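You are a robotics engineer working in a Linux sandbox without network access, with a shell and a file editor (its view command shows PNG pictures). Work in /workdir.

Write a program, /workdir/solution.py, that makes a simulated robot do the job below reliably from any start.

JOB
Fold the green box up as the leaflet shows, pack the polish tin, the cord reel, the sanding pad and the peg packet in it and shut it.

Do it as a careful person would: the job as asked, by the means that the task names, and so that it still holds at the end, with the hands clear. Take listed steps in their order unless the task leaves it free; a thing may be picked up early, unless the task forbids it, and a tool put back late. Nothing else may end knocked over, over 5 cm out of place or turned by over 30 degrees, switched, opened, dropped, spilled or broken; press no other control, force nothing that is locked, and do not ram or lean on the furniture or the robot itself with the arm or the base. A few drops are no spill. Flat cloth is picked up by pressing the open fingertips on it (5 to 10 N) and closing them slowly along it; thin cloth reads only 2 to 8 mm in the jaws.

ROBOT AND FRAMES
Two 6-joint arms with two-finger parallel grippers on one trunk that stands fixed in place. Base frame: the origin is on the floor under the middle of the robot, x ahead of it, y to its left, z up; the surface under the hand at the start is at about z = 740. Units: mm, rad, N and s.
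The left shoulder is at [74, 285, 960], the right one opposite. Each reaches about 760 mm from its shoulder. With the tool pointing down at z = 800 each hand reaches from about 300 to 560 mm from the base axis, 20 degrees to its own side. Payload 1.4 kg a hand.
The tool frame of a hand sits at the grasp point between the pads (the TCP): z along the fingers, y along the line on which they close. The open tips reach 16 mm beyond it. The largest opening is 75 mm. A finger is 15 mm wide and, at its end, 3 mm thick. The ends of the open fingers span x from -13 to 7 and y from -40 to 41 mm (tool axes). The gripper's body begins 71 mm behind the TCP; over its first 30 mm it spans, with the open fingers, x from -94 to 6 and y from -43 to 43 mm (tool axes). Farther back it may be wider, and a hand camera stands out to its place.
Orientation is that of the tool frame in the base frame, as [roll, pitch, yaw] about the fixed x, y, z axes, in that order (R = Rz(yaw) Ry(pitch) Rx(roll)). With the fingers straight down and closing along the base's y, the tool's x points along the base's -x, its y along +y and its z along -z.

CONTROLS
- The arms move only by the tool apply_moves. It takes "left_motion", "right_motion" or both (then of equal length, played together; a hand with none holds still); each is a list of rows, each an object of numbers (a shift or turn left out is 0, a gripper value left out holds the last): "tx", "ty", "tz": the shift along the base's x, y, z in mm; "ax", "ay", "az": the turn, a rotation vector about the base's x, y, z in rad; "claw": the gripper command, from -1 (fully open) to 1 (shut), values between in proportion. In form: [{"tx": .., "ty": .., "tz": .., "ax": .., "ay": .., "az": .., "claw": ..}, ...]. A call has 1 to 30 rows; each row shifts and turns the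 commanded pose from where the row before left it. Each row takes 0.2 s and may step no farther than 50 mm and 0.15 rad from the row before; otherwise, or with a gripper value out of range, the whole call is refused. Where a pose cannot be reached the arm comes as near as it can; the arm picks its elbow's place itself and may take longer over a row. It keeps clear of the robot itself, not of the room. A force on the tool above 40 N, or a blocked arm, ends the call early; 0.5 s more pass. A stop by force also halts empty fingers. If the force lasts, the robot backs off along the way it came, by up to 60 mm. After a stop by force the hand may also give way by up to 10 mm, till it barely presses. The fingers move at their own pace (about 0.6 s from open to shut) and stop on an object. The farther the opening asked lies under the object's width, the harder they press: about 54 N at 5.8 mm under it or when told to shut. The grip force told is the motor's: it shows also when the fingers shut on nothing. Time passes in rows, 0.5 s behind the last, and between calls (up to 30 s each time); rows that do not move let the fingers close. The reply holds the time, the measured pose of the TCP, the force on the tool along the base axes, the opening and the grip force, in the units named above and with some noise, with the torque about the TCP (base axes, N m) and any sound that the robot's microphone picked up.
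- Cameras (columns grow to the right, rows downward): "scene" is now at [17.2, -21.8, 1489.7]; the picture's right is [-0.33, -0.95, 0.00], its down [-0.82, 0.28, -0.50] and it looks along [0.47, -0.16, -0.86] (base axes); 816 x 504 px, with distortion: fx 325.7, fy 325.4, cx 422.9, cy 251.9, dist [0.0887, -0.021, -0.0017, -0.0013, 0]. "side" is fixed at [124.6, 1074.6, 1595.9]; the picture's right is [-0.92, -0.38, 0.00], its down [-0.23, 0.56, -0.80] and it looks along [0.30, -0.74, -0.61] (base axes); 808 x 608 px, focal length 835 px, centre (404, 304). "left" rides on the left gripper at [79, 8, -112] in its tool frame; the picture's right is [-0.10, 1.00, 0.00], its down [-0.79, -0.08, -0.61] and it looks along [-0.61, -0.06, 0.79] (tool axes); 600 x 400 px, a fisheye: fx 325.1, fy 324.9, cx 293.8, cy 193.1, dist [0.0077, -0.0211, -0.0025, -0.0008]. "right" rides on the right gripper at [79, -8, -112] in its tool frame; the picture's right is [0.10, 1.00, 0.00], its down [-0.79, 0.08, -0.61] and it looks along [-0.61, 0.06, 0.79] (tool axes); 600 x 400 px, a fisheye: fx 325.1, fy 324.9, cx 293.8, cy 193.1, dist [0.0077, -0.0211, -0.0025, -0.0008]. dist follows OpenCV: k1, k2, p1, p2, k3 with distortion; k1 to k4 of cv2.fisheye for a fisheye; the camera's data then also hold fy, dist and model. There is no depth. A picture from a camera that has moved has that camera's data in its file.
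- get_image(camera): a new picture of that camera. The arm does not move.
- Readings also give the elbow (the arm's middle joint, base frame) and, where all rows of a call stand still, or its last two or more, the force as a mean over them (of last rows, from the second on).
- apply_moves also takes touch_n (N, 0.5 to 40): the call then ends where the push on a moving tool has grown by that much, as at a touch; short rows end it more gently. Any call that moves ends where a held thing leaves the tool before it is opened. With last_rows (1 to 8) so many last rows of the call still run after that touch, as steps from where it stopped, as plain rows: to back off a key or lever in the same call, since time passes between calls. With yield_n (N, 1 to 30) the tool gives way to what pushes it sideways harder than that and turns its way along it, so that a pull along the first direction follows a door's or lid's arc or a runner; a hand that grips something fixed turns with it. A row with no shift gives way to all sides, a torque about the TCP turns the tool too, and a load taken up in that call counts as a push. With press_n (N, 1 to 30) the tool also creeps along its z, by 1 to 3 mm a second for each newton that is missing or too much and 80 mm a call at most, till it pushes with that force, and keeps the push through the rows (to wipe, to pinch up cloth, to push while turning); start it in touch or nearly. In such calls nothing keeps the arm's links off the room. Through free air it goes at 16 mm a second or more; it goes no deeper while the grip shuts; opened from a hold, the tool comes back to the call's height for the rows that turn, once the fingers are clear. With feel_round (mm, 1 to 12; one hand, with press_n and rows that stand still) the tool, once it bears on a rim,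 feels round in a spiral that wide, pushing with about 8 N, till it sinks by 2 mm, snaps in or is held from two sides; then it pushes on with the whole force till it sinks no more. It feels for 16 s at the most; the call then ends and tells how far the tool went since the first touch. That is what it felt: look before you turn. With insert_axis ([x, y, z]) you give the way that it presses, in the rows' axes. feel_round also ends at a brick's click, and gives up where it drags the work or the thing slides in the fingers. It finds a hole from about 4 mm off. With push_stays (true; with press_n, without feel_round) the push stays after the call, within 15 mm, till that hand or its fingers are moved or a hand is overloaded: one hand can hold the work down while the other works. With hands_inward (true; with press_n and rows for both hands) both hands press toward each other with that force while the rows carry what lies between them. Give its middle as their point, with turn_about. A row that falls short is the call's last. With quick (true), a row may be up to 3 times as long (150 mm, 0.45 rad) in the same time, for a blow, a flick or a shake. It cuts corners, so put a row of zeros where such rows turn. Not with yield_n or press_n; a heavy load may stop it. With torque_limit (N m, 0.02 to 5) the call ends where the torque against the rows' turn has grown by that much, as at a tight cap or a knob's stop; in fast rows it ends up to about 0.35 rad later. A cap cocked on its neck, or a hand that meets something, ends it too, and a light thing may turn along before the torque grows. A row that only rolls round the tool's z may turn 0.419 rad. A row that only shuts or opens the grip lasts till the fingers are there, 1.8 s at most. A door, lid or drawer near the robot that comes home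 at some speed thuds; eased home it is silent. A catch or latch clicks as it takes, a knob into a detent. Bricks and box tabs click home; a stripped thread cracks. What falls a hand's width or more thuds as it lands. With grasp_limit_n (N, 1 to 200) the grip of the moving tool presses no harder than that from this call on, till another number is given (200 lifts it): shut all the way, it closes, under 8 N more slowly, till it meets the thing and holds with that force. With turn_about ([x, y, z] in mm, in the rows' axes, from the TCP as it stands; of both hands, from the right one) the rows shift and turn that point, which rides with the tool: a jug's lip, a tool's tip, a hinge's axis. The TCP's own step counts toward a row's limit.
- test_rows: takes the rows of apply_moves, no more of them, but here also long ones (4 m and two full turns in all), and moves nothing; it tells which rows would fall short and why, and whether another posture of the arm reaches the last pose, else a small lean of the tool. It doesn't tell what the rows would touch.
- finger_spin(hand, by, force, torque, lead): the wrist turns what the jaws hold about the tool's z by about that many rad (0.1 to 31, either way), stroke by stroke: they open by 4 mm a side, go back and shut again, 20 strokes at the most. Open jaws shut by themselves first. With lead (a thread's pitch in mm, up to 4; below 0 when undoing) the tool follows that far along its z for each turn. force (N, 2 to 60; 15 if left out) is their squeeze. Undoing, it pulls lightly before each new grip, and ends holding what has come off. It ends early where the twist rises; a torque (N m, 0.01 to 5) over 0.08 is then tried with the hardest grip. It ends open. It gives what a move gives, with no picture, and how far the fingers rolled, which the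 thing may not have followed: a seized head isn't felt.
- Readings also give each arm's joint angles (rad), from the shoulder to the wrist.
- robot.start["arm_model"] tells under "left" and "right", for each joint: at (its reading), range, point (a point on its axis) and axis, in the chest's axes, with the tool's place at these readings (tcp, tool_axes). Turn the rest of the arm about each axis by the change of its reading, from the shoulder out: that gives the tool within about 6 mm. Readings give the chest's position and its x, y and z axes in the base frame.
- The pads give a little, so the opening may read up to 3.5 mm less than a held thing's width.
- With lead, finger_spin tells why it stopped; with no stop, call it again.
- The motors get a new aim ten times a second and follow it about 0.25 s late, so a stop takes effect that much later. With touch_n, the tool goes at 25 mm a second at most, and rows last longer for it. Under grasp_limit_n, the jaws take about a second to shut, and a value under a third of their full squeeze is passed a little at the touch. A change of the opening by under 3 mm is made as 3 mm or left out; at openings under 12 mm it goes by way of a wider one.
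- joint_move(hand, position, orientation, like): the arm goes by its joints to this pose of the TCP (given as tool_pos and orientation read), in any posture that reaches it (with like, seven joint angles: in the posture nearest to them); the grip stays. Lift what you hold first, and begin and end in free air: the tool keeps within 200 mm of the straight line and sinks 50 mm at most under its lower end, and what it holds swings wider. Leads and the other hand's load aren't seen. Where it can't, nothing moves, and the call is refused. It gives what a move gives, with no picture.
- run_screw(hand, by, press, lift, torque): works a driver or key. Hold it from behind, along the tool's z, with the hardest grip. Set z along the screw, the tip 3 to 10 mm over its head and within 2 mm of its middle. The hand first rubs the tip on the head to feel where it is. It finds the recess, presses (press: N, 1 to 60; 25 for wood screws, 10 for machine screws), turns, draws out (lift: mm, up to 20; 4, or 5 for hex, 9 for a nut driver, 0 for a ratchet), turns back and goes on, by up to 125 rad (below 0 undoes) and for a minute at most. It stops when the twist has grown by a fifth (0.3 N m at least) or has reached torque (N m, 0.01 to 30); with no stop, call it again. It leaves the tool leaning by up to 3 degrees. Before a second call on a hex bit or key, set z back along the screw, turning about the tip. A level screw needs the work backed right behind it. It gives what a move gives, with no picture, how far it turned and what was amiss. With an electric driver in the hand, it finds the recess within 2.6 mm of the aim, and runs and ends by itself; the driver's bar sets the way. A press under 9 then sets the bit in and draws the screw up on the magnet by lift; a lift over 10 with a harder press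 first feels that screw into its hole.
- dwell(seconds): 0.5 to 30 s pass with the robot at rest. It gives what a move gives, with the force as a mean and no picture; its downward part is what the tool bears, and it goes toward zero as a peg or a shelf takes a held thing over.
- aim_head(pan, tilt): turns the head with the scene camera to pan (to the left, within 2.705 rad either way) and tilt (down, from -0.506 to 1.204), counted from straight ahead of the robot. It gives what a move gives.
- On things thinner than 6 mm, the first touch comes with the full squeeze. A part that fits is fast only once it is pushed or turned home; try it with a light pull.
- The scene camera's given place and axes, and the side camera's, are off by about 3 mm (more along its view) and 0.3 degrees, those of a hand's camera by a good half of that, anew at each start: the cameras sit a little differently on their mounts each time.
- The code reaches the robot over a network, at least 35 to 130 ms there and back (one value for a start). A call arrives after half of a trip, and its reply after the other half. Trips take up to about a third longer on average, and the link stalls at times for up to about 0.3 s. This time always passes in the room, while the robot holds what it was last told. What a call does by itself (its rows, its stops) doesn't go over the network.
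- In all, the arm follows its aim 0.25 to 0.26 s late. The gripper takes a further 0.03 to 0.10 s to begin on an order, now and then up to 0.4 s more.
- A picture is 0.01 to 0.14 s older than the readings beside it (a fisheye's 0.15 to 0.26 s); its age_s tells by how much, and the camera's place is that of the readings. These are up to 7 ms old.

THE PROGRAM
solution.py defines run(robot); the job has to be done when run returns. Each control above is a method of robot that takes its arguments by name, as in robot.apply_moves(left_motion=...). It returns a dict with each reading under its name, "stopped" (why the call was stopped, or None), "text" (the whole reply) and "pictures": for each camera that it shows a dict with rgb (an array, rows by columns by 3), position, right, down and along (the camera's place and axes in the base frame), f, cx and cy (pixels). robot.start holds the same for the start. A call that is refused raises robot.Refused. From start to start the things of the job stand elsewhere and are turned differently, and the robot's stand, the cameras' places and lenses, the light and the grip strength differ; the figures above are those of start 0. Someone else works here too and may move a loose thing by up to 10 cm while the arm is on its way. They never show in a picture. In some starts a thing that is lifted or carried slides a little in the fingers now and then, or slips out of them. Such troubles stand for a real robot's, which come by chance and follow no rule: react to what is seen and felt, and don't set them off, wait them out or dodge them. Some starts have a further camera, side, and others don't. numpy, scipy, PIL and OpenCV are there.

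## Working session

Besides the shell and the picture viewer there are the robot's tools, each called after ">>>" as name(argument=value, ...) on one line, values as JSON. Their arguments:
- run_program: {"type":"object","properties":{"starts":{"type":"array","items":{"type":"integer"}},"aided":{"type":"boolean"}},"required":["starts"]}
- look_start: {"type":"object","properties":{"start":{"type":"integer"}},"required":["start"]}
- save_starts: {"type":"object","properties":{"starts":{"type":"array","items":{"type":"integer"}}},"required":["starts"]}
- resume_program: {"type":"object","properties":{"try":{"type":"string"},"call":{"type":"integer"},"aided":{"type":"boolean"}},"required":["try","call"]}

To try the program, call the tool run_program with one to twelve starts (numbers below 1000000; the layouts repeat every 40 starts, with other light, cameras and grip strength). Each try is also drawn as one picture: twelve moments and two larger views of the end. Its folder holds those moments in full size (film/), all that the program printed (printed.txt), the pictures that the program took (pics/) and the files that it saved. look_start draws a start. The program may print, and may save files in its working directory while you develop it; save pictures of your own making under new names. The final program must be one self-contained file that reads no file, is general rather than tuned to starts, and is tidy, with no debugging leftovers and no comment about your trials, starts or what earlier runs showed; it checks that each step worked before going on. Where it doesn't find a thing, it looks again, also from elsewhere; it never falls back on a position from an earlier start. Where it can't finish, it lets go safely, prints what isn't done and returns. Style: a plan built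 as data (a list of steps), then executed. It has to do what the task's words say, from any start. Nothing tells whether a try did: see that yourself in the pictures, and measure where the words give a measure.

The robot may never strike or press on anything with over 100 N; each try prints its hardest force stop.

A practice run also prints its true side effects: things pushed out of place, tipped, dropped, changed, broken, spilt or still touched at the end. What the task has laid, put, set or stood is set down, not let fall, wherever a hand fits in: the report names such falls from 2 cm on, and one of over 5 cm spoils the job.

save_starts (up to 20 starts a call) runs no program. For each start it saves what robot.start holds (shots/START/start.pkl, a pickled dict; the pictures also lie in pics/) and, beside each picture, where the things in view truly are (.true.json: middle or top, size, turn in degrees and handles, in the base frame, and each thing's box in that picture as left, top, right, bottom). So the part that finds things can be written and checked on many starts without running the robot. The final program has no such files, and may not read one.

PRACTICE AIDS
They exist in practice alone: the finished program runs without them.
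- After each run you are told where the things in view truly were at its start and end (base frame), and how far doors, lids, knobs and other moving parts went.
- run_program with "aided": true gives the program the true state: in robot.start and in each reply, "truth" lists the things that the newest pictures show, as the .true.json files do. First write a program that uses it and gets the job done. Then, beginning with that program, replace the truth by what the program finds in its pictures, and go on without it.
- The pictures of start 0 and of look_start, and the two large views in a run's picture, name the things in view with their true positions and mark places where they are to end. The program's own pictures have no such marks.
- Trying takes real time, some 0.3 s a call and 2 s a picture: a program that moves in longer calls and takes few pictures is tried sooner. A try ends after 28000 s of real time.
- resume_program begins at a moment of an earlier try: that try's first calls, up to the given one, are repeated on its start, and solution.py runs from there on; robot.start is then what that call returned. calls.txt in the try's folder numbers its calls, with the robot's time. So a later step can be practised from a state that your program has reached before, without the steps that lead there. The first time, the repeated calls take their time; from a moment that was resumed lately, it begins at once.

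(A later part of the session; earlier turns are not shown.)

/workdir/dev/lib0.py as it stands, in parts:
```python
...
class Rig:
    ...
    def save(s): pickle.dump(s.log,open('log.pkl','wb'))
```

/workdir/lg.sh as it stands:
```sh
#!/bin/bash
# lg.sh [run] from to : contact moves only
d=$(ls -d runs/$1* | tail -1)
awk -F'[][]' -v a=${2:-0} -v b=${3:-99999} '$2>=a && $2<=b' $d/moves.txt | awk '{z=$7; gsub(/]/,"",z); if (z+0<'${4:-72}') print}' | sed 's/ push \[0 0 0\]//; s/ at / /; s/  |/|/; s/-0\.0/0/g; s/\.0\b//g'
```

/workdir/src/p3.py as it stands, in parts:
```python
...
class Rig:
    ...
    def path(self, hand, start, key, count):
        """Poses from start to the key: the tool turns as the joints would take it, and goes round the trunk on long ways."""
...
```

>>> run_program(starts=[8,4,12,24,1,5,28,3], aided=true)

```text
start 8: the program ran to its end; ended at 90 s after 70 calls; force stops 0; side effects: none; picture: runs/071_start8/film.png
truly, at the start (base frame, mm): green box middle [384.0, -27.0, 741.0], turned 3.0 degrees; polish tin middle [382.0, -286.0, 750.0], turned 178.0 degrees; green box inside top [384.0, -25.0, 743.0], turned 3.0 degrees; cord reel middle [547.0, -278.0, 751.0], turned 79.0 degrees; sanding pad middle [291.0, -368.0, 750.0], turned -25.0 degrees; peg packet middle [245.0, -227.0, 750.0], turned 78.0 degrees; green box left side middle [274.0, -32.0, 741.0], turned to 0.0 degrees (shut 90.0, open 0.0); green box left back ear middle [269.0, 78.0, 741.0], turned to 0.0 degrees (shut 90.0, open 0.0); green box left front ear middle [280.0, -145.0, 741.0], turned to -0.0 degrees (shut 90.0, open 0.0); green box back wall middle [379.0, 84.0, 741.0], turned to -0.0 degrees (shut 90.0, open 0.0); green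 box front wall middle [390.0, -138.0, 741.0], turned to -0.0 degrees (shut 90.0, open 0.0); green box wall top middle [391.0, -165.0, 741.0], turned to -0.0 degrees (shut 90.0, open 0.0); green box left lid wing middle [273.0, 187.0, 741.0], turned to 0.0 degrees (shut 90.0, open 0.0); green box inner wall middle [393.0, -192.0, 741.0], turned to 0.0 degrees (shut 90.0, open 0.0); green box right side middle [495.0, -21.0, 741.0], turned to 0.0 degrees (shut 90.0, open 0.0); green box lid middle [374.0, 189.0, 741.0], turned to 0.0 degrees (shut 90.0, open 0.0)
truly, at the end (base frame, mm): green box middle [384.0, -27.0, 741.0], turned 3.0 degrees; polish tin middle [382.0, -286.0, 750.0], turned 178.0 degrees; green box inside top [384.0, -25.0, 743.0], turned 3.0 degrees; cord reel middle [547.0, -278.0, 751.0], turned 79.0 degrees; sanding pad middle [291.0, -368.0, 750.0], turned -25.0 degrees; peg packet middle [245.0, -227.0, 750.0], turned 78.0 degrees; green box left front ear middle [280.0, -145.0, 741.0], turned to -0.0 degrees (shut 90.0, open 0.0); green box inner wall middle [393.0, -192.0, 741.0], turned to 0.0 degrees (shut 90.0, open 0.0); green box wall top middle [391.0, -165.0, 741.0], turned to -0.0 degrees (shut 90.0, open 0.0); green box front wall middle [390.0, -138.0, 741.0], turned to -0.0 degrees (shut 90.0, open 0.0); green box left side middle [274.0, -32.0, 741.0], turned to 0.0 degrees (shut 90.0, open 0.0); green box lid flap middle [369.0, 290.0, 741.0], turned to 0.0 degrees (shut 90.0, open 0.0); green box right front ear middle [500.0, -134.0, 741.0], turned to -0.0 degrees (shut 90.0, open 0.0); green box left lid wing middle [273.0, 187.0, 741.0], turned to 0.0 degrees (shut 90.0, open 0.0); green box left back ear middle [269.0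, 78.0, 741.0], turned to 0.0 degrees (shut 90.0, open 0.0); green box lid middle [374.0, 189.0, 741.0], turned to 0.0 degrees (shut 90.0, open 0.0)
truly, parts that move: green box left side turns from 90 (shut) to 0 (open) degrees: 0 at the start, 0 to 0 on the way, 0 at the end; green box left back ear turns from 90 (shut) to 0 (open) degrees: 0 at the start, 0 to 0 on the way, 0 at the end; green box left front ear turns from 90 (shut) to 0 (open) degrees: -0 at the start, -0 to -0 on the way, -0 at the end; green box back wall turns from 90 (shut) to 0 (open) degrees: -0 at the start, -0 to -0 on the way, -0 at the end; green box front wall turns from 90 (shut) to 0 (open) degrees: -0 at the start, -0 to -0 on the way, -0 at the end; green box wall top turns from 90 (shut) to 0 (open) degrees: -0 at the start, -0 to -0 on the way, -0 at the end; green box left lid wing turns from 90 (shut) to 0 (open) degrees: 0 at the start, 0 to 0 on the way, 0 at the end; green box inner wall turns from 90 (shut) to 0 (open) degrees: 0 at the start, 0 to 0 on the way, 0 at the end

start 4: the program ran to its end; ended at 856 s after 488 calls; force stops 1, the hardest at 40 N; side effects: kit box inner is still touched; picture: runs/071_start4/film.png
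truly, at the start (base frame, mm): green box middle [446.0, 99.0, 741.0], turned 24.0 degrees; polish tin middle [434.0, -201.0, 750.0], turned -57.0 degrees; green box inside top [445.0, 101.0, 743.0], turned 24.0 degrees; cord reel middle [648.0, -217.0, 751.0], turned -11.0 degrees; sanding pad middle [558.0, -149.0, 750.0], turned -65.0 degrees; peg packet middle [492.0, -350.0, 750.0], turned 159.0 degrees; green box left back ear middle [301.0, 156.0, 741.0], turned to 0.0 degrees (shut 90.0, open 0.0); green box left side middle [345.0, 55.0, 741.0], turned to 0.0 degrees (shut 90.0, open 0.0); green box left lid wing middle [266.0, 260.0, 741.0], turned to 0.0 degrees (shut 90.0, open 0.0); green box back wall middle [402.0, 201.0, 741.0], turned to -0.0 degrees (shut 90.0, open 0.0); green box left front ear middle [390.0, -48.0, 741.0], turned to -0.0 degrees (shut 90.0, open 0.0); green box lid middle [359.0, 297.0, 741.0], turned to -0.0 degrees (shut 90.0, open 0.0); green box front wall middle [490.0, -2.0, 741.0], turned to -0.0 degrees (shut 90.0, open 0.0); green box wall top middle [501.0, -27.0, 741.0], turned to -0.0 degrees (shut 90.0, open 0.0); green box right back ear middle [503.0, 244.0, 741.0], turned to 0.0 degrees (shut 90.0, open 0.0); green box inner wall middle [512.0, -52.0, 741.0], turned to -0.0 degrees (shut 90.0, open 0.0)
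truly, at the end (base frame, mm): green box middle [379.0, 34.0, 743.0], turned -2.0 degrees; polish tin middle [431.0, -410.0, 750.0], turned -57.0 degrees; green box inside top [379.0, 36.0, 744.0], turned -2.0 degrees; cord reel middle [586.0, -335.0, 751.0], turned -10.0 degrees; sanding pad middle [505.0, -440.0, 750.0], turned 0.0 degrees; peg packet middle [492.0, -350.0, 750.0], turned 159.0 degrees; green box inner wall middle [372.0, -131.0, 741.0], turned to -0.5 degrees (shut 90.0, open 0.0); green box wall top middle [373.0, -104.0, 741.0], turned to 3.0 degrees (shut 90.0, open 0.0); green box front wall middle [374.0, -76.0, 742.0], turned to -2.9 degrees (shut 90.0, open 0.0); green box left front ear middle [318.0, -48.0, 768.0], turned to 86.4 degrees (shut 90.0, open 0.0); green box right front ear middle [433.0, -51.0, 768.0], turned to 89.7 degrees (shut 90.0, open 0.0); green box left side middle [292.0, 38.0, 767.0], turned to 89.5 degrees (shut 90.0, open 0.0); green box right side middle [465.0, 31.0, 767.0], turned to 89.3 degrees (shut 90.0, open 0.0); green box lid flap middle [390.0, 351.0, 742.0], turned to 0.3 degrees (shut 90.0, open 0.0); green box left lid wing middle [286.0, 257.0, 742.0], turned to 0.3 degrees (shut 90.0, open 0.0); green box left back ear middle [322.0, 119.0, 766.0], turned to 92.4 degrees (shut 90.0, open 0.0)
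truly, parts that move: green box left back ear turns from 90 (shut) to 0 (open) degrees: 0 at the start, -75.1 to 160.4 on the way, 92.4 at the end; green box left side turns from 90 (shut) to 0 (open) degrees: 0 at the start, 0 to 159.9 on the way, 89.5 at the end; green box left lid wing turns from 90 (shut) to 0 (open) degrees: 0 at the start, 0 to 0.5 on the way, 0.3 at the end; green box back wall turns from 90 (shut) to 0 (open) degrees: -0 at the start, -0.3 to 0.5 on the way, 0.2 at the end; green box left front ear turns from 90 (shut) to 0 (open) degrees: -0 at the start, -75.2 to 150.4 on the way, 86.4 at the end; green box lid turns from 90 (shut) to 0 (open) degrees: -0 at the start, -0.3 to 0.2 on the way, 0.1 at the end; green box front wall turns from 90 (shut) to 0 (open) degrees: -0 at the start, -3.8 to 0.6 on the way, -2.9 at the end; green box wall top turns from 90 (shut) to 0 (open) degrees: -0 at the start, -0.2 to 39.9 on the way, 3 at the end

start 12: the program ran to its end; ended at 1052 s after 587 calls; force stops 0; side effects: none; picture: runs/071_start12/film.png
truly, at the start (base frame, mm): green box middle [495.0, 210.0, 741.0], turned 29.0 degrees; polish tin middle [511.0, -243.0, 750.0], turned -45.0 degrees; green box inside top [494.0, 211.0, 743.0], turned 29.0 degrees; cord reel middle [519.0, -69.0, 751.0], turned -44.0 degrees; sanding pad middle [299.0, 9.0, 750.0], turned 103.0 degrees; peg packet middle [341.0, -93.0, 750.0], turned 132.0 degrees; green box left side middle [398.0, 157.0, 741.0], turned to 0.0 degrees (shut 90.0, open 0.0); green box left back ear middle [345.0, 254.0, 741.0], turned to 0.0 degrees (shut 90.0, open 0.0); green box back wall middle [442.0, 307.0, 741.0], turned to -0.0 degrees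 (shut 90.0, open 0.0); green box left front ear middle [452.0, 58.0, 741.0], turned to -0.0 degrees (shut 90.0, open 0.0); green box left lid wing middle [302.0, 355.0, 741.0], turned to 0.0 degrees (shut 90.0, open 0.0); green box front wall middle [548.0, 113.0, 741.0], turned to -0.0 degrees (shut 90.0, open 0.0); green box lid middle [392.0, 400.0, 741.0], turned to 0.0 degrees (shut 90.0, open 0.0); green box wall top middle [561.0, 89.0, 741.0], turned to -0.0 degrees (shut 90.0, open 0.0); green box inner wall middle [574.0, 65.0, 741.0], turned to 0.0 degrees (shut 90.0, open 0.0); green box right side middle [592.0, 263.0, 741.0], turned to 0.0 degrees (shut 90.0, open 0.0)
truly, at the end (base frame, mm): green box middle [381.0, 11.0, 741.0], turned 1.0 degrees; polish tin middle [524.0, -368.0, 750.0], turned -45.0 degrees; green box inside top [381.0, 12.0, 743.0], turned 1.0 degrees; cord reel middle [613.0, -308.0, 751.0], turned -48.0 degrees; sanding pad middle [435.0, -413.0, 750.0], turned 0.0 degrees; peg packet middle [430.0, -323.0, 750.0], turned -180.0 degrees; green box lid flap middle [375.0, 328.0, 742.0], turned to 0.2 degrees (shut 90.0, open 0.0); green box inner wall middle [384.0, -114.0, 797.0], turned to 3.6 degrees (shut 90.0, open 0.0); green box wall top middle [384.0, -117.0, 771.0], turned to 59.3 degrees (shut 90.0, open 0.0); green box front wall middle [383.0, -96.0, 754.0], turned to 32.0 degrees (shut 90.0, open 0.0); green box left front ear middle [326.0, -76.0, 765.0], turned to 85.7 degrees (shut 90.0, open 0.0); green box lid middle [377.0, 227.0, 742.0], turned to -0.2 degrees (shut 90.0, open 0.0); green box left lid wing middle [276.0, 228.0, 742.0], turned to 0.2 degrees (shut 90.0, open 0.0); green box right front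 ear middle [440.0, -73.0, 765.0], turned to 86.6 degrees (shut 90.0, open 0.0); green box right lid wing middle [478.0, 232.0, 742.0], turned to 0.1 degrees (shut 90.0, open 0.0); green box left side middle [295.0, 9.0, 766.0], turned to 90.2 degrees (shut 90.0, open 0.0)
truly, parts that move: green box left side turns from 90 (shut) to 0 (open) degrees: 0 at the start, 0 to 160 on the way, 90.2 at the end; green box left back ear turns from 90 (shut) to 0 (open) degrees: 0 at the start, -75.5 to 161.1 on the way, 92.7 at the end; green box back wall turns from 90 (shut) to 0 (open) degrees: -0 at the start, -0.5 to 1.2 on the way, 0.2 at the end; green box left front ear turns from 90 (shut) to 0 (open) degrees: -0 at the start, -75.6 to 147 on the way, 85.7 at the end; green box left lid wing turns from 90 (shut) to 0 (open) degrees: 0 at the start, 0 to 0.3 on the way, 0.2 at the end; green box front wall turns from 90 (shut) to 0 (open) degrees: -0 at the start, -0.9 to 63.6 on the way, 32 at the end; green box lid turns from 90 (shut) to 0 (open) degrees: 0 at the start, -0.2 to 0.1 on the way, -0.2 at the end; green box wall top turns from 90 (shut) to 0 (open) degrees: -0 at the start, -0 to 104.7 on the way, 59.3 at the end

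start 24: the program ran to its end; ended at 218 s after 189 calls; force stops 1, the hardest at 40 N; side effects: none; picture: runs/071_start24/film.png
truly, at the start (base frame, mm): green box middle [472.0, 317.0, 741.0], turned 171.0 degrees; polish tin middle [256.0, 90.0, 750.0], turned -178.0 degrees; green box inside top [472.0, 315.0, 743.0], turned 171.0 degrees; cord reel middle [423.0, -244.0, 751.0], turned -179.0 degrees; sanding pad middle [314.0, -87.0, 750.0], turned -56.0 degrees; peg packet middle [487.0, -91.0, 750.0], turned -105.0 degrees; green box right back ear middle [346.0, 225.0, 741.0], turned to 0.0 degrees (shut 90.0, open 0.0); green box lid flap middle [424.0, 3.0, 741.0], turned to 0.0 degrees (shut 90.0, open 0.0); green box right side middle [363.0, 334.0, 741.0], turned to 0.0 degrees (shut 90.0, open 0.0); green box right lid wing middle [339.0, 115.0, 741.0], turned to 0.0 degrees (shut 90.0, open 0.0); green box back wall middle [455.0, 207.0, 741.0], turned to -0.0 degrees (shut 90.0, open 0.0); green box lid middle [439.0, 103.0, 741.0], turned to 0.0 degrees (shut 90.0, open 0.0); green box right front ear middle [380.0, 445.0, 741.0], turned to -0.0 degrees (shut 90.0, open 0.0); green box front wall middle [489.0, 426.0, 741.0], turned to -0.0 degrees (shut 90.0, open 0.0); green box left lid wing middle [538.0, 85.0, 741.0], turned to 0.0 degrees (shut 90.0, open 0.0); green box left back ear middle [564.0, 191.0, 741.0], turned to 0.0 degrees (shut 90.0, open 0.0)
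truly, at the end (base frame, mm): green box middle [472.0, 317.0, 741.0], turned 171.0 degrees; polish tin middle [349.0, -326.0, 750.0], turned -122.0 degrees; green box inside top [472.0, 315.0, 743.0], turned 171.0 degrees; cord reel middle [436.0, -390.0, 751.0], turned 139.0 degrees; sanding pad middle [453.0, -434.0, 755.0], turned 9.0 degrees; peg packet middle [487.0, -91.0, 750.0], turned -105.0 degrees; green box lid flap middle [424.0, 3.0, 741.0], turned to 0.0 degrees (shut 90.0, open 0.0); green box left lid wing middle [538.0, 85.0, 741.0], turned to 0.0 degrees (shut 90.0, open 0.0); green box right front ear middle [380.0, 445.0, 741.0], turned to -0.0 degrees (shut 90.0, open 0.0); green box lid middle [439.0, 103.0, 741.0], turned to 0.0 degrees (shut 90.0, open 0.0); green box right side middle [363.0, 334.0, 741.0], turned to 0.0 degrees (shut 90.0, open 0.0); green box right lid wing middle [339.0, 115.0, 741.0], turned to 0.0 degrees (shut 90.0, open 0.0); green box right back ear middle [346.0, 225.0, 741.0], turned to 0.0 degrees (shut 90.0, open 0.0); green box front wall middle [489.0, 426.0, 741.0], turned to -0.0 degrees (shut 90.0, open 0.0); green box wall top middle [493.0, 453.0, 741.0], turned to -0.0 degrees (shut 90.0, open 0.0); green box inner wall middle [497.0, 480.0, 741.0], turned to 0.0 degrees (shut 90.0, open 0.0)
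truly, parts that move: green box right back ear turns from 90 (shut) to 0 (open) degrees: 0 at the start, 0 to 0 on the way, 0 at the end; green box lid flap turns from 90 (shut) to 0 (open) degrees: 0 at the start, 0 to 0 on the way, 0 at the end; green box right side turns from 90 (shut) to 0 (open) degrees: 0 at the start, 0 to 0 on the way, 0 at the end; green box right lid wing turns from 90 (shut) to 0 (open) degrees: 0 at the start, 0 to 0 on the way, 0 at the end; green box back wall turns from 90 (shut) to 0 (open) degrees: -0 at the start, -0 to -0 on the way, -0 at the end; green box lid turns from 90 (shut) to 0 (open) degrees: 0 at the start, 0 to 0 on the way, 0 at the end; green box right front ear turns from 90 (shut) to 0 (open) degrees: -0 at the start, -0 to -0 on the way, -0 at the end; green box front wall turns from 90 (shut) to 0 (open) degrees: -0 at the start, -0 to -0 on the way, -0 at the end

start 1: the program ran to its end; ended at 876 s after 503 calls; force stops 0; side effects: kit box front is still touched; picture: runs/071_start1/film.png
truly, at the start (base frame, mm): green box middle [478.0, 145.0, 741.0], turned 33.0 degrees; polish tin middle [526.0, -293.0, 750.0], turned 59.0 degrees; green box inside top [477.0, 146.0, 743.0], turned 33.0 degrees; cord reel middle [496.0, -125.0, 751.0], turned -90.0 degrees; sanding pad middle [407.0, -238.0, 750.0], turned -100.0 degrees; peg packet middle [729.0, -161.0, 750.0], turned -149.0 degrees; green box left side middle [385.0, 84.0, 741.0], turned to 0.0 degrees (shut 90.0, open 0.0); green box left back ear middle [325.0, 176.0, 741.0], turned to 0.0 degrees (shut 90.0, open 0.0); green box left front ear middle [447.0, -10.0, 741.0], turned to -0.0 degrees (shut 90.0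, open 0.0); green box left lid wing middle [273.0, 273.0, 741.0], turned to 0.0 degrees (shut 90.0, open 0.0); green box back wall middle [417.0, 237.0, 741.0], turned to -0.0 degrees (shut 90.0, open 0.0); green box front wall middle [539.0, 52.0, 741.0], turned to -0.0 degrees (shut 90.0, open 0.0); green box lid middle [359.0, 326.0, 741.0], turned to -0.0 degrees (shut 90.0, open 0.0); green box wall top middle [554.0, 29.0, 741.0], turned to -0.0 degrees (shut 90.0, open 0.0); green box inner wall middle [569.0, 7.0, 741.0], turned to 0.0 degrees (shut 90.0, open 0.0); green box right side middle [570.0, 206.0, 741.0], turned to 0.0 degrees (shut 90.0, open 0.0)
truly, at the end (base frame, mm): green box middle [387.0, 27.0, 742.0], turned -3.0 degrees; polish tin middle [511.0, -338.0, 750.0], turned 59.0 degrees; green box inside top [387.0, 29.0, 743.0], turned -3.0 degrees; cord reel middle [441.0, -426.0, 751.0], turned -90.0 degrees; sanding pad middle [427.0, -339.0, 750.0], turned 179.0 degrees; peg packet middle [729.0, -161.0, 750.0], turned -149.0 degrees; green box inner wall middle [380.0, -136.0, 751.0], turned to 2.4 degrees (shut 90.0, open 0.0); green box wall top middle [381.0, -111.0, 742.0], turned to 16.8 degrees (shut 90.0, open 0.0); green box front wall middle [382.0, -83.0, 741.0], turned to -0.2 degrees (shut 90.0, open 0.0); green box left front ear middle [326.0, -56.0, 766.0], turned to 84.0 degrees (shut 90.0, open 0.0); green box right front ear middle [440.0, -58.0, 765.0], turned to 90.2 degrees (shut 90.0, open 0.0); green box left side middle [300.0, 31.0, 766.0], turned to 88.8 degrees (shut 90.0, open 0.0); green box right side middle [473.0, 23.0, 766.0], turned to 91.9 degrees (shut 90.0, open 0.0); green box lid flap middle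 [402.0, 344.0, 742.0], turned to 0.1 degrees (shut 90.0, open 0.0); green box left lid wing middle [297.0, 251.0, 742.0], turned to 0.2 degrees (shut 90.0, open 0.0); green box left back ear middle [331.0, 111.0, 766.0], turned to 94.7 degrees (shut 90.0, open 0.0)
truly, parts that move: green box left side turns from 90 (shut) to 0 (open) degrees: 0 at the start, 0 to 159.6 on the way, 88.8 at the end; green box left back ear turns from 90 (shut) to 0 (open) degrees: 0 at the start, -74.3 to 165.3 on the way, 94.7 at the end; green box left front ear turns from 90 (shut) to 0 (open) degrees: -0 at the start, -74.3 to 147.3 on the way, 84 at the end; green box left lid wing turns from 90 (shut) to 0 (open) degrees: 0 at the start, 0 to 0.3 on the way, 0.2 at the end; green box back wall turns from 90 (shut) to 0 (open) degrees: -0 at the start, -0.6 to 1.3 on the way, -0 at the end; green box front wall turns from 90 (shut) to 0 (open) degrees: -0 at the start, -3 to 0.5 on the way, -0.2 at the end; green box lid turns from 90 (shut) to 0 (open) degrees: -0 at the start, -0.3 to 0.3 on the way, 0 at the end; green box wall top turns from 90 (shut) to 0 (open) degrees: -0 at the start, -0.1 to 39.9 on the way, 16.8 at the end

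start 5: the program ran to its end; ended at 145 s after 111 calls; force stops 0; side effects: none; picture: runs/071_start5/film.png
truly, at the start (base frame, mm): green box middle [301.0, 270.0, 741.0], turned -10.0 degrees; polish tin middle [435.0, -77.0, 750.0], turned 142.0 degrees; green box inside top [301.0, 272.0, 743.0], turned -10.0 degrees; cord reel middle [338.0, -93.0, 751.0], turned -70.0 degrees; sanding pad middle [286.0, 9.0, 750.0], turned -18.0 degrees; peg packet middle [385.0, -195.0, 750.0], turned 112.0 degrees; green box front wall middle [282.0, 161.0, 741.0], turned to -0.0 degrees (shut 90.0, open 0.0); green box right side middle [410.0, 251.0, 741.0], turned to 0.0 degrees (shut 90.0, open 0.0); green box wall top middle [278.0, 134.0, 741.0], turned to -0.0 degrees (shut 90.0, open 0.0); green box right front ear middle [391.0, 141.0, 741.0], turned to -0.0 degrees (shut 90.0, open 0.0); green box inner wall middle [273.0, 107.0, 741.0], turned to 0.0 degrees (shut 90.0, open 0.0); green box left side middle [192.0, 289.0, 741.0], turned to 0.0 degrees (shut 90.0, open 0.0); green box back wall middle [320.0, 379.0, 741.0], turned to -0.0 degrees (shut 90.0, open 0.0); green box left front ear middle [173.0, 178.0, 741.0], turned to -0.0 degrees (shut 90.0, open 0.0); green box right back ear middle [428.0, 360.0, 741.0], turned to 0.0 degrees (shut 90.0, open 0.0); green box left back ear middle [211.0, 397.0, 741.0], turned to 0.0 degrees (shut 90.0, open 0.0)
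truly, at the end (base frame, mm): green box middle [301.0, 270.0, 741.0], turned -10.0 degrees; polish tin middle [435.0, -77.0, 750.0], turned 142.0 degrees; green box inside top [301.0, 272.0, 743.0], turned -10.0 degrees; cord reel middle [492.0, -331.0, 751.0], turned -69.0 degrees; sanding pad middle [286.0, 9.0, 750.0], turned -18.0 degrees; peg packet middle [555.0, -391.0, 750.0], turned 180.0 degrees; green box inner wall middle [273.0, 107.0, 741.0], turned to 0.0 degrees (shut 90.0, open 0.0); green box wall top middle [278.0, 134.0, 741.0], turned to -0.0 degrees (shut 90.0, open 0.0); green box front wall middle [282.0, 161.0, 741.0], turned to -0.0 degrees (shut 90.0, open 0.0); green box right front ear middle [391.0, 141.0, 741.0], turned to -0.0 degrees (shut 90.0, open 0.0); green box back wall middle [320.0, 379.0, 741.0], turned to -0.0 degrees (shut 90.0, open 0.0); green box left back ear middle [211.0, 397.0, 741.0], turned to 0.0 degrees (shut 90.0, open 0.0); green box lid middle [337.0, 483.0, 741.0], turned to 0.0 degrees (shut 90.0, open 0.0); green box left lid wing middle [239.0, 503.0, 741.0], turned to 0.0 degrees (shut 90.0, open 0.0); green box left front ear middle [173.0, 178.0, 741.0], turned to -0.0 degrees (shut 90.0, open 0.0); green box left side middle [192.0, 289.0, 741.0], turned to 0.0 degrees (shut 90.0, open 0.0)
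truly, parts that move: green box front wall turns from 90 (shut) to 0 (open) degrees: -0 at the start, -0 to -0 on the way, -0 at the end; green box right side turns from 90 (shut) to 0 (open) degrees: 0 at the start, 0 to 0 on the way, 0 at the end; green box wall top turns from 90 (shut) to 0 (open) degrees: -0 at the start, -0 to -0 on the way, -0 at the end; green box right front ear turns from 90 (shut) to 0 (open) degrees: -0 at the start, -0 to -0 on the way, -0 at the end; green box inner wall turns from 90 (shut) to 0 (open) degrees: 0 at the start, 0 to 0 on the way, 0 at the end; green box left side turns from 90 (shut) to 0 (open) degrees: 0 at the start, 0 to 0 on the way, 0 at the end; green box back wall turns from 90 (shut) to 0 (open) degrees: -0 at the start, -0 to -0 on the way, -0 at the end; green box left front ear turns from 90 (shut) to 0 (open) degrees: -0 at the start, -0 to -0 on the way, -0 at the end

start 28: the program ran to its end; ended at 854 s after 482 calls; force stops 0; side effects: none; picture: runs/071_start28/film.png
truly, at the start (base frame, mm): green box middle [491.0, 173.0, 741.0], turned 3.0 degrees; polish tin middle [475.0, -63.0, 750.0], turned -75.0 degrees; green box inside top [491.0, 175.0, 743.0], turned 3.0 degrees; cord reel middle [475.0, -148.0, 751.0], turned 164.0 degrees; sanding pad middle [600.0, -211.0, 750.0], turned 0.0 degrees; peg packet middle [692.0, -67.0, 750.0], turned 105.0 degrees; green box left front ear middle [387.0, 55.0, 741.0], turned to -0.0 degrees (shut 90.0, open 0.0); green box left side middle [381.0, 168.0, 741.0], turned to 0.0 degrees (shut 90.0, open 0.0); green box front wall middle [497.0, 63.0, 741.0], turned to -0.0 degrees (shut 90.0, open 0.0); green box wall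 top middle [499.0, 36.0, 741.0], turned to -0.0 degrees (shut 90.0, open 0.0); green box left back ear middle [375.0, 278.0, 741.0], turned to 0.0 degrees (shut 90.0, open 0.0); green box inner wall middle [500.0, 9.0, 741.0], turned to 0.0 degrees (shut 90.0, open 0.0); green box back wall middle [486.0, 284.0, 741.0], turned to -0.0 degrees (shut 90.0, open 0.0); green box right front ear middle [608.0, 67.0, 741.0], turned to -0.0 degrees (shut 90.0, open 0.0); green box right side middle [602.0, 179.0, 741.0], turned to 0.0 degrees (shut 90.0, open 0.0); green box left lid wing middle [379.0, 387.0, 741.0], turned to 0.0 degrees (shut 90.0, open 0.0)
truly, at the end (base frame, mm): green box middle [410.0, 13.0, 741.0], turned 3.0 degrees; polish tin middle [441.0, -419.0, 750.0], turned -74.0 degrees; green box inside top [410.0, 14.0, 743.0], turned 3.0 degrees; cord reel middle [444.0, -330.0, 751.0], turned 164.0 degrees; sanding pad middle [533.0, -329.0, 750.0], turned 0.0 degrees; peg packet middle [692.0, -67.0, 750.0], turned 105.0 degrees; green box lid flap middle [396.0, 330.0, 742.0], turned to 0.1 degrees (shut 90.0, open 0.0); green box left front ear middle [311.0, -97.0, 767.0], turned to -40.4 degrees (shut 90.0, open 0.0); green box inner wall middle [418.0, -152.0, 742.0], turned to -0.0 degrees (shut 90.0, open 0.0); green box left lid wing middle [300.0, 227.0, 742.0], turned to 0.3 degrees (shut 90.0, open 0.0); green box wall top middle [416.0, -125.0, 742.0], turned to -0.1 degrees (shut 90.0, open 0.0); green box lid middle [401.0, 229.0, 741.0], turned to 0.0 degrees (shut 90.0, open 0.0); green box front wall middle [415.0, -98.0, 742.0], turned to 0.1 degrees (shut 90.0, open 0.0); green box right lid wing middle [501.0, 236.0, 742.0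], turned to 0.3 degrees (shut 90.0, open 0.0); green box right front ear middle [521.0, -88.0, 765.0], turned to -40.6 degrees (shut 90.0, open 0.0); green box left side middle [326.0, 9.0, 766.0], turned to 93.8 degrees (shut 90.0, open 0.0)
truly, parts that move: green box left front ear turns from 90 (shut) to 0 (open) degrees: -0 at the start, -76.5 to 0.3 on the way, -40.4 at the end; green box left side turns from 90 (shut) to 0 (open) degrees: 0 at the start, 0 to 160.3 on the way, 93.8 at the end; green box front wall turns from 90 (shut) to 0 (open) degrees: -0 at the start, -0 to 0.8 on the way, 0.1 at the end; green box wall top turns from 90 (shut) to 0 (open) degrees: -0 at the start, -0.1 to -0 on the way, -0.1 at the end; green box left back ear turns from 90 (shut) to 0 (open) degrees: 0 at the start, -76.4 to 0.3 on the way, -40.7 at the end; green box inner wall turns from 90 (shut) to 0 (open) degrees: 0 at the start, 0 to 0.1 on the way, -0 at the end; green box back wall turns from 90 (shut) to 0 (open) degrees: -0 at the start, -0.4 to 3.4 on the way, 3.2 at the end; green box right front ear turns from 90 (shut) to 0 (open) degrees: -0 at the start, -76.6 to 0.3 on the way, -40.6 at the end

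start 3: the program ran to its end; ended at 121 s after 194 calls; force stops 0; side effects: none; picture: runs/071_start3/film.png
truly, at the start (base frame, mm): green box middle [389.0, 83.0, 741.0], turned 12.0 degrees; polish tin middle [288.0, -312.0, 750.0], turned -24.0 degrees; green box inside top [389.0, 85.0, 743.0], turned 12.0 degrees; cord reel middle [212.0, -73.0, 751.0], turned 159.0 degrees; sanding pad middle [358.0, -189.0, 750.0], turned 105.0 degrees; peg packet middle [473.0, -190.0, 750.0], turned 149.0 degrees; green box left side middle [281.0, 61.0, 741.0], turned to 0.0 degrees (shut 90.0, open 0.0); green box left back ear middle [258.0, 169.0, 741.0], turned to 0.0 degrees (shut 90.0, open 0.0); green box back wall middle [366.0, 192.0, 741.0], turned to -0.0 degrees (shut 90.0, open 0.0); green box left front ear middle [303.0, -49.0, 741.0], turned to -0.0 degrees (shut 90.0, open 0.0); green box front wall middle [411.0, -25.0, 741.0], turned to -0.0 degrees (shut 90.0, open 0.0); green box wall top middle [417.0, -52.0, 741.0], turned to -0.0 degrees (shut 90.0, open 0.0); green box inner wall middle [422.0, -79.0, 741.0], turned to 0.0 degrees (shut 90.0, open 0.0); green box right side middle [497.0, 106.0, 741.0], turned to 0.0 degrees (shut 90.0, open 0.0); green box right back ear middle [475.0, 213.0, 741.0], turned to 0.0 degrees (shut 90.0, open 0.0); green box right front ear middle [520.0, -5.0, 741.0], turned to -0.0 degrees (shut 90.0, open 0.0)
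truly, at the end (base frame, mm): green box middle [389.0, 83.0, 741.0], turned 12.0 degrees; polish tin middle [427.0, -332.0, 750.0], turned 16.0 degrees; green box inside top [389.0, 85.0, 743.0], turned 12.0 degrees; cord reel middle [212.0, -73.0, 751.0], turned 159.0 degrees; sanding pad middle [358.0, -189.0, 750.0], turned 105.0 degrees; peg packet middle [473.0, -190.0, 750.0], turned 149.0 degrees; green box left front ear middle [303.0, -49.0, 741.0], turned to -0.0 degrees (shut 90.0, open 0.0); green box left side middle [281.0, 61.0, 741.0], turned to 0.0 degrees (shut 90.0, open 0.0); green box lid flap middle [325.0, 394.0, 741.0], turned to 0.0 degrees (shut 90.0, open 0.0); green box front wall middle [411.0, -25.0, 741.0], turned to -0.0 degrees (shut 90.0, open 0.0); green box wall top middle [417.0, -52.0, 741.0], turned to -0.0 degrees (shut 90.0, open 0.0); green box inner wall middle [422.0, -79.0, 741.0], turned to 0.0 degrees (shut 90.0, open 0.0); green box lid middle [345.0, 295.0, 741.0], turned to 0.0 degrees (shut 90.0, open 0.0); green box left lid wing middle [246.0, 278.0, 741.0], turned to 0.0 degrees (shut 90.0, open 0.0); green box left back ear middle [258.0, 169.0, 741.0], turned to 0.0 degrees (shut 90.0, open 0.0); green box right lid wing middle [443.0, 318.0, 741.0], turned to 0.0 degrees (shut 90.0, open 0.0)
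truly, parts that move: green box left side turns from 90 (shut) to 0 (open) degrees: 0 at the start, 0 to 0 on the way, 0 at the end; green box left back ear turns from 90 (shut) to 0 (open) degrees: 0 at the start, 0 to 0 on the way, 0 at the end; green box back wall turns from 90 (shut) to 0 (open) degrees: -0 at the start, -0 to -0 on the way, -0 at the end; green box left front ear turns from 90 (shut) to 0 (open) degrees: -0 at the start, -0 to -0 on the way, -0 at the end; green box front wall turns from 90 (shut) to 0 (open) degrees: -0 at the start, -0 to -0 on the way, -0 at the end; green box wall top turns from 90 (shut) to 0 (open) degrees: -0 at the start, -0 to -0 on the way, -0 at the end; green box inner wall turns from 90 (shut) to 0 (open) degrees: 0 at the start, 0 to 0 on the way, 0 at the end; green box right side turns from 90 (shut) to 0 (open) degrees: 0 at the start, 0 to 0 on the way, 0 at the end
```

```bash
cd /workdir; cat > sm.sh <<'E'
#!/bin/bash
# sm.sh run : one summary per start
for d in runs/$1_*; do echo "--- ${d#*_}"; grep -E "===|TROUBLE|FAILED|CRASH|TEXT|LOST|Error|END|CHEAT" $d/out.txt | grep -v "sound" | sed 's/ real=.*//; s/  */ /g' | cut -c1-130 | awk '/===/{sub("t=","",$NF); if ($3%5==0) printf "%s@%s ", $3, $NF; s=$3; next} {printf "\n  s%s %s ", s, $0}'; echo; done
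E
chmod +x sm.sh; ./sm.sh 071
```

```text
--- start1
0@0 5@208 10@520 
  s13 [418] TROUBLE the flap has not come up 
  s13 [459] TROUBLE the flap has not come up 
  s13 [490] TEXT stopped in row 6 (right hand): the held thing left the tool 
  s13 [503] TROUBLE the flap has not come up 
  s13 [503] FAILED raise the front wall the flap has not come up 
--- start12
0@0 
  s2 [86] TROUBLE the cord reel is not in the fingers 5@401 10@698 
  s13 [501] TROUBLE the flap has not come up 
  s13 [541] TROUBLE the flap has not come up 
  s13 [566] TEXT stopped in row 4 (right hand): the held thing left the tool 
  s13 [587] TROUBLE the front wall is not up 
  s13 [587] FAILED raise the front wall the front wall is not up 
--- start24
0@0 
  s2 [124] TEXT right hand out of reach: row 3 (row 3: the arm would meet the robot's body; short by 3.0 mm and 0.0 rad) 
  s2 [125] TEXT right hand out of reach: row 3 (row 3: the arm would meet the robot's body; short by 3.0 mm and 0.0 rad) 
  s2 [166] TEXT stopped in row 3 (right hand): the force on the tool passed its limit at 40 N (the readings are from after the stop) 
  s2 [169] TROUBLE the polish tin is not in the fingers 
  s2 [171] TEXT stopped in row 1 (right hand): the force on the tool changed by as much as was asked; the commanded pose now lies on th 
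  s2 [180] TROUBLE the peg packet is not where it was 
  s2 [189] TROUBLE the peg packet is not where it was 
  s2 [189] FAILED clear the way the peg packet is not where it was 
--- start28
0@0 5@208 10@499 
  s10 [317] LOST at 376,-7,1 err 52.6,10.5,-3.0 ns=127(-36) 
  s10 [347] LOST at 365,-5,5 err 62.6,16.2,-5.5 BW=3 ns=132(-44) 
  s10 [363] TROUBLE the near back ear does not stay in 
  s10 [373] LOST at 352,-13,8 err 65.6,28.7,-6.1 BW=3 ns=132(-40) 
  s10 [403] LOST at 360,-10,6 err 64.4,19.9,-5.9 BW=3 ns=133(-44) 
  s10 [419] TROUBLE the near back ear does not stay in 
  s10 [436] LOST at 359,-10,7 err 65.3,21.5,-6.4 BW=3 ns=134(-45) 
  s10 [466] LOST at 361,-10,6 err 64.8,21.2,-6.0 BW=3 ns=134(-45) 
  s10 [482] TROUBLE the near back ear does not stay in 
  s10 [482] FAILED fold the near back ear in the near back ear does not stay in 
--- start3
0@0 
  s2 [98] TROUBLE the cord reel is not where it was 
  s2 [146] TROUBLE the cord reel is not where it was 
  s2 [194] TROUBLE the cord reel is not where it was 
  s2 [194] FAILED clear the way the cord reel is not where it was 
--- start4
0@0 
  s1 [5] CHEAT place 5@215 
  s5 [183] TEXT stopped in row 4 (left hand): the force on the tool passed its limit at 40 N (the readings are from after the stop) 10@509 
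  s13 [404] TROUBLE the flap has not come up 
  s13 [448] TROUBLE the flap has not come up 
  s13 [488] TROUBLE the flap has not come up 
  s13 [488] FAILED raise the front wall the flap has not come up 
--- start5
0@0 
  s2 [75] TEXT right hand out of reach: row 6 (row 6: the arm would meet the robot's body; short by 16.0 mm and 0.035 rad) 
  s2 [76] TEXT right hand out of reach: row 1 (row 1: the arm would meet the robot's body; short by 11.0 mm and 0.035 rad) 
  s2 [77] TEXT right hand out of reach: row 1 (row 1: the arm would meet the robot's body; short by 9.0 mm and 0.017 rad) 
  s2 [77] TROUBLE a place is out of reach 
  s2 [92] TEXT right hand out of reach: row 6 (row 6: the arm would meet the robot's body; short by 11.0 mm and 0.035 rad) 
  s2 [93] TEXT right hand out of reach: row 1 (row 1: the arm would meet the robot's body; short by 11.0 mm and 0.035 rad) 
  s2 [94] TEXT right hand out of reach: row 1 (row 1: the arm would meet the robot's body; short by 11.0 mm and 0.017 rad) 
  s2 [94] TROUBLE a place is out of reach 
  s2 [109] TEXT right hand out of reach: row 6 (row 6: the arm would meet the robot's body; short by 13.0 mm and 0.035 rad) 
  s2 [110] TEXT right hand out of reach: row 1 (row 1: the arm would meet the robot's body; short by 11.0 mm and 0.035 rad) 
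  s2 [111] TEXT right hand out of reach: row 1 (row 1: the arm would meet the robot's body; short by 10.0 mm and 0.017 rad) 
  s2 [111] TROUBLE a place is out of reach 
  s2 [111] FAILED clear the way a place is out of reach 
--- start8
0@0 
  s2 [46] TROUBLE the peg packet is not where it was 
  s2 [58] TROUBLE the peg packet is not where it was 
  s2 [70] TROUBLE the peg packet is not where it was 
  s2 [70] FAILED clear the way the peg packet is not where it was 
```

```bash
cd /workdir; f() { awk -v h=$2 '$2==h' runs/$1/moves.txt | grep -F -- "-18]" | sed 's/[][]/ /g' | awk '{printf "%s:%.0f/%.0f/%s ", $1, $NF, ($2=="R"?$10:$9), ""}' | sed 's/\/ / /g' | cut -c1-${3:-1500}; echo; }; echo 068_4; f 068_start4 R; echo 068_8;  f 068_start8 R; echo 071_4; f 071_start4 R 800; echo 071_1; f 071_start1 R 800; grep -A8 "=== 13" runs/071_start4/out.txt | cut -c1-120; grep -A8 "=== 13" runs/071_start1/out.txt | cut -c1-120; ./lg.sh 071_start4 363 378 | cut -c1-130
```

```text
068_4
385:75/3 386:67/5 387:57/3 388:75/10 389:61/7 390:49/8 391:75/13 392:55/10 393:55/16 394:53/17 395:51/18 396:51/19 397:50/19 398:48/20 399:46/20 400:45/20 401:41/19 402:40/20 403:59/16 404:46/13 405:75/18 406:54/15 407:46/17 408:44/20 409:43/20 410:42/20 411:41/20 412:40/19 413:38/19 414:36/18 415:32/16 416:29/17 417:58/12 418:49/10 419:75/16 420:55/13 421:43/14 422:41/17 423:38/16 424:32/12 425:17/5 426:3/0 

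068_8
350:75/3 351:64/5 352:52/6 353:75/10 354:58/7 355:47/11 356:74/12 357:57/10 358:52/14 359:51/17 360:50/17 361:47/18 362:46/18 363:42/19 364:37/17 365:34/17 366:24/11 367:3/1 

071_4
371:75/4 372:66/5 373:56/2 374:75/9 375:60/7 376:50/9 377:75/15 378:55/12 379:51/16 380:75/4 381:64/5 382:53/5 383:74/12 384:55/10 385:54/16 386:75/5 387:62/5 388:50/7 389:75/13 390:55/10 391:52/15 392:75/3 393:62/4 394:51/6 395:75/13 396:52/9 397:51/17 398:75/3 399:65/4 400:53/5 401:75/14 402:52/10 403:51/17 404:75/3 412:75/2 413:66/3 414:53/5 415:75/13 416:59/10 417:48/9 418:74/16 419:52/11 420:49/18 421:75/4 422:64/6 423:53/3 424:75/11 425:56/8 426:53/14 427:74/4 428:63/5 429:52/4 430:75/13 431:58/11 432:51/13 433:49/17 434:75/8 435:61/5 436:50/4 437:75/10 438:59/10 439:50/11 440:49/16 441:74/8 442:58/5 443:48/5 444:75/11 445:55/8 446:48/12 447:47/15 448:75/8 456:75/-1 457:67/2 458:55/6 459:75/12 460:61/10 461:49/6 462:75/12 463:52/8 464:48/14 465:75/2 466:59/1 467:49/2 468:75/8 469:58/

071_1
382:75/1 383:67/3 384:55/1 385:75/7 386:61/7 387:50/9 388:75/13 389:51/9 390:51/17 391:75/3 392:62/4 393:50/8 394:75/12 395:50/8 396:50/16 397:75/6 398:60/5 399:48/8 400:74/12 401:57/10 402:50/11 403:48/16 404:75/5 405:59/4 406:49/3 407:75/7 408:60/8 409:48/8 410:45/15 411:75/6 412:63/8 413:51/6 414:75/10 415:54/8 416:44/10 417:44/13 418:75/5 426:75/3 427:64/5 428:52/6 429:75/12 430:59/9 431:48/11 432:75/14 433:50/9 434:50/17 435:75/5 436:63/7 437:51/10 438:75/14 439:55/12 440:50/15 441:75/5 442:61/6 443:49/10 444:75/13 445:55/12 446:50/15 447:75/5 448:61/6 449:50/10 450:75/13 451:55/11 452:50/15 453:75/6 454:61/6 455:48/10 456:74/13 457:50/10 458:49/17 459:75/6 467:75/2 468:64/4 469:52/7 470:75/12 471:59/9 472:48/12 473:75/14 474:56/12 475:49/15 476:75/4 477:64/5 478:52/11 479:74/15 480:4

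[369] === 13 raise the front wall t=634 real=1111
[404]   TROUBLE the flap has not come up
[410]   track  at 382,9,-1 err -3.1,3.4,-0.4 WT=16(-16) IW=3 fs=92 sh=0.91
[448]   TROUBLE the flap has not come up
[454]   track  at 379,21,-2 err -3.0,2.8,0.2 WT=13 sh=0.94
[488]   TROUBLE the flap has not come up
[488] FAILED raise the front wall the flap has not come up
[380] === 13 raise the front wall t=643 real=1185
[418]   TROUBLE the flap has not come up
[424]   track  at 390,19,-2 err -1.6,3.9,0.6 WT=7(-7) nbe=96(+4) sh=0.95
[459]   TROUBLE the flap has not come up
[465]   track  at 390,20,-2 err -1.7,3.9,-0.1 WT=15(-4) nbe=95(+5) sh=0.94
[490]   TEXT stopped in row 6 (right hand): the held thing left the tool
[503]   TROUBLE the flap has not come up
[503] FAILED raise the front wall the flap has not come up
[363] l 0 [-86 35 9] miss [3.2 -1.3 1] ang [-0.1 1 -0.4] push [0 0 -15] F [-1 0 17] lag 4 63 o 2.1 
[364] l 0 [-86 35 9] miss [3.2 -1.3 1] ang [-0.1 1 -0.4] push [0 0 -15] F [0 1 17] lag 4 63 o 2.1 
[371] R 9 [0 -120 3] miss [-2.5 3.5 0.3] ang [-1 -0.5 -0.3] push [0 0 -18] F [2 1 20] lag 3 52 o 74.9 
[372] R 3 [0 -120 3] miss [-1.4 4.9 0.2] ang [-0.8 0.2 -0.1] push [0 0 -18] F [4 1 18] lag 3 50 o 66.3 
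[373] R 6 [0 -120 3] miss [-0.9 1.8 0.1] ang [-0.8 -0.6 -1.1] push [0 0 -18] F [-4 -2 18] lag 5 45 o 55.6 
[374] R 8 [0 -120 3] miss [-1.3 9.2 0.5] ang [-1.9 0.2 -0.3] push [0 0 -18] F [2 -3 20] lag 2 49 o 74.9 
[375] R 3 [0 -120 3] miss [-0.9 6.7 0.5] ang [-1.1 0.3 -0.6] push [0 0 -18] F [2 -4 20] lag 3 49 o 60.3 
[376] R 6 [0 -120 3] miss [-0.5 8.7 0.6] ang [-2.6 -0.5 -0.8] push [0 0 -18] F [2 -1 16] lag 6 45 o 49.7 
[377] R 8 [0 -120 3] miss [-1.4 14.9 0.3] ang [-3.2 0.3 -0.1] push [0 0 -18] F [4 -2 21] lag 3 48 o 74.6 
[378] R 3 [0 -120 3] miss [-1.1 12.5 0] ang [-2.3 0.4 -0.2] push [0 0 -18] F [-1 -1 18] lag 2 48 o 55.4 
```

```bash
cd /workdir; sed -n '/=== 3 /,/=== 4 /p' runs/071_start12/out.txt | cut -c1-70; sed -n '/=== 9 /,/317/p' runs/071_start28/out.txt | cut -c1-100;  ./lg.sh 071_start28 311 318 200 | cut -c1-130; grep -h "spot.*right" runs/071_start{4,1,12,28,8,3,5}/out.txt | awk '{$1="";$2="";$5=""; printf "%s;", $0}' | sed 's/\.0//g; s/  */ /g; s/\[[^]]*\] err//g' | cut -c1-2500
```

```text
[106] === 3 slide the blank to its place t=162 real=247
[113]   track  at 521,74,29 err -1.7,2.3,0.5  sh=0.98
[126]   track  at 473,19,15 err -1.7,2.2,0.2  sh=0.98
[139]   track  at 455,9,11 err -1.7,2.6,-0.0  sh=0.98
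[152]   track  at 443,10,8 err -1.0,2.3,0.5  sh=0.98
[165]   track  at 434,9,5 err -0.9,2.6,0.7  sh=0.98
[176]   track  at 429,10,5 err -1.1,1.8,-0.2  sh=0.98
[189]   track  at 424,9,4 err -1.3,2.2,-0.2  sh=0.98
[189] === 4 calibrate t=327 real=510
[292] === 9 fold the far back ear in t=458 real=773
[297]   track l at 425,5,-2 err 4.3,-0.6,-0.1 fs=85 sh=0.91
[312]   track lr at 424,5,-2 err 4.6,-1.5,0.0 fs=89 fbe=92 sh=0.83
[312] === 10 fold the near back ear in t=499 real=863
[317]   LOST at 376,-7,1 err 52.6,10.5,-3.0 ns=127(-36)
[313] R 6 [-86 -55 100] miss [2.7 1 -3] ang [-0.1 -0.1 0.1] F [1 0 0] lag 0 4 o 58.1 
[314] R 14 [-86 -55 9] miss [-0.9 -0.8 2.6] ang [0 0 0] F [0 0 0] lag 0 3 o 2.2 
[315] R 7 [-87 -55 9] miss [30.2 18.3 26.2] ang [-3.2 6.1 0.9] push [0 0 -15] F [-1 0 5] lag 3 24 o 2.2 
[318] L 10 [-128 84 100] miss [-5 1.2 -8.8] ang [-0.7 -1.7 -0.3] F [1 -2 1] lag 0 10 o 0 
[318] r 0 [-37 -41 9] miss [31.5 17.4 26.9] ang [-3 6.3 0.9] push [0 0 -15] F [-1 1 3] lag 3 23 o 2.2 
 polish tin  [-2 3 0]; polish tin  [-2 3 0]; sanding pad  [4 1 -1]; sanding pad  [-2 -1 -1]; cord reel  [2 3 0]; cord reel  [8 -1 0]; sanding pad  [1 4 -2]; sanding pad  [1 0 -2]; polish tin  [6 5 0]; polish tin  [6 5 0]; cord reel  [0 5 0]; cord reel  [0 5 0]; peg packet  [-5 3 0]; peg packet  [-5 5 -3]; sanding pad  [-1 -1 -1]; sanding pad  [-1 1 -1]; polish tin  [-3 3 0]; polish tin  [-3 3 0]; cord reel  [-5 1 0]; cord reel  [-32 21 0]; cord reel  [-3 2 0]; cord reel  [-7 2 0]; cord reel  [1 -4 0]; cord reel  [1 -4 0]; polish tin  [-1 -6 0]; polish tin  [3 -4 0]; sanding pad  [2 -3 0]; sanding pad  [-2 -5 -3]; peg packet  [3 3 0]; peg packet NONE; peg packet  [1 -1 -3]; peg packet NONE; peg packet  [3 1 0]; peg packet NONE; polish tin  [0 -2 0]; polish tin  [0 -2 0]; cord reel  [-2 -1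 0]; cord reel NONE; cord reel  [-4 -1 0]; cord reel NONE; cord reel  [-2 -1 0]; cord reel NONE; cord reel  [-6 -1 0]; cord reel  [-4 -3 0]; peg packet  [-3 -3 2]; peg packet  [-3 -1 2]; peg packet  [-1 -3 3]; peg packet  [1 -3 3]; peg packet  [-1 -3 3];
```

```bash
cd /workdir; ./lg.sh 071_start5 66 78 300 | cut -c1-130; grep -B8 "\[75\]" runs/071_start5/out.txt | cut -c1-100;  ./lg.sh 071_start24 156 171 300 | cut -c1-130; python3 - <<'E'
from PIL import Image
import glob
a=Image.open('start0/pics/000_side.png').crop((200,100,808,608))
f=sorted(glob.glob('runs/071_start28/pics/*_scene.png'))
import os
b=Image.open([x for x in f if int(os.path.basename(x).split('_')[0])<385][-1]).crop((200,60,720,500))
print([os.path.basename(x)[:3] for x in f])
W=Image.new('RGB',(1130,508)); W.paste(a,(0,0)); W.paste(b,(610,0)); W.save('tmp/m.png')
E
```

```text
[66] R 7 [99 -681 170] miss [-2.4 0.2 1.9] ang [-0.2 0.3 -0.2] F [3 -1 1] lag 0 3 o 75 
[68] R 3 [119 -677 140] miss [-2.2 1.1 0.8] ang [-0.1 -0.1 -0.2] F [0 -1 0] lag 0 3 o 75 
[74] R 13 [31 -260 95] miss [-0.6 -2.8 0.5] ang [0.1 -0.1 0.2] F [-2 -3 0] lag 0 3 o 19.5 
[75] R 7 [31 -260 20] miss [1.1 7.4 1.2] ang [-1.4 0.5 0.1] push [0 0 -7] F [0 1 2] lag 1 35 o 0 
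[76] R 19 [27 -414 20] miss [-2.8 -146.8 1.2] ang [-1.4 0.5 0.1] push [0 -3 -7] F [1 0 2] lag 27 171 o 0 
[77] R 18 [27 -414 20] miss [-2.9 -146.8 1] ang [-1.3 0.5 0] push [0 -3 -7] F [1 0 2] lag 27 171 o 0 
[78] L 5 [-40 147 169] miss [-0.5 0.5 0.3] ang [0 0 0] F [0 0 -1] lag 0 1 o 75 
[42]   spot cord reel scene [330.0 -96.0 0.0] err [-8.0 -3.0 0.0]
[45]   spot cord reel right [332.0 -94.0 0.0] err [-6.0 -1.0 0.0]
[47]   spot cord reel right [334.0 -96.0 0.0] err [-4.0 -3.0 0.0]
[55]   spot peg packet scene [384.0 -200.0 120.0] err [-1.0 -5.0 8.0]
[58]   spot peg packet right [382.0 -198.0 114.0] err [-3.0 -3.0 2.0]
[60]   spot peg packet right [382.0 -196.0 114.0] err [-3.0 -1.0 2.0]
[67]   spot peg packet scene NONE
[69]   spot peg packet right [554.0 -394.0 3.0] err [-1.0 -3.0 3.0]
[75]   TEXT right hand out of reach: row 6 (row 6: the arm would meet the robot's body; short by 16.
[156] R 4 [72 756 170] miss [-0.1 -0.9 -2] ang [0 0.4 0.4] F [2 -2 -2] lag 0 2 o 74.9 
[159] R 5 [22 650 75] miss [1.1 0.6 -3.2] ang [-0.2 0.7 0.4] F [2 0 1] lag 0 4 o 74.9 
[162] R 1 [5 658 75] miss [1.6 0.8 0.4] ang [0.2 0.5 0] F [4 0 0] lag 0 2 o 74.9 
[164] R 1 [8 662 42] miss [1.2 -0.6 0.5] ang [0 -0.4 -0.1] F [-2 1 -1] lag 0 2 o 74.9 
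[166] R 3 [10 661 8] miss [2.5 -1.6 -16.4] ang [0.1 0 0] F [1 0 1] lag 4 17 o 74.9 STOP
[167] R 3 [10 661 8] miss [2.1 -0.7 -13.9] ang [1 0.1 -0.1] F [1 0 11] lag 3 14 o 74.9 
[168] R 3 [12 660 -4] miss [3.9 -3.3 -23.7] ang [2.1 0.1 -0.4] F [5 -1 26] lag 6 25 o 74.6 
[169] R 6 [12 660 -4] miss [4.2 -4.5 -23.4] ang [2.2 0.1 -0.5] F [4 0 26] lag 6 25 o 70.3 
[170] L 5 [209 -72 170] miss [0 0 0] ang [0 0 0] F [0 0 0] lag 0 0 o 74.9 
[171] R 1 [8 665 8] miss [-2.2 -1.4 -14.6] ang [0.1 -0.8 0] F [4 0 6] lag 4 15 o 56.4 STOP
['000', '004', '005', '006', '048', '049', '065', '081', '097', '113', '114', '115', '186', '189', '229', '232', '244', '281', '286', '303', '308', '325', '331', '346', '352', '368', '379', '383', '399', '406', '410', '425', '436', '440', '455', '462', '469', '473', '488', '499', '503', '518']
```

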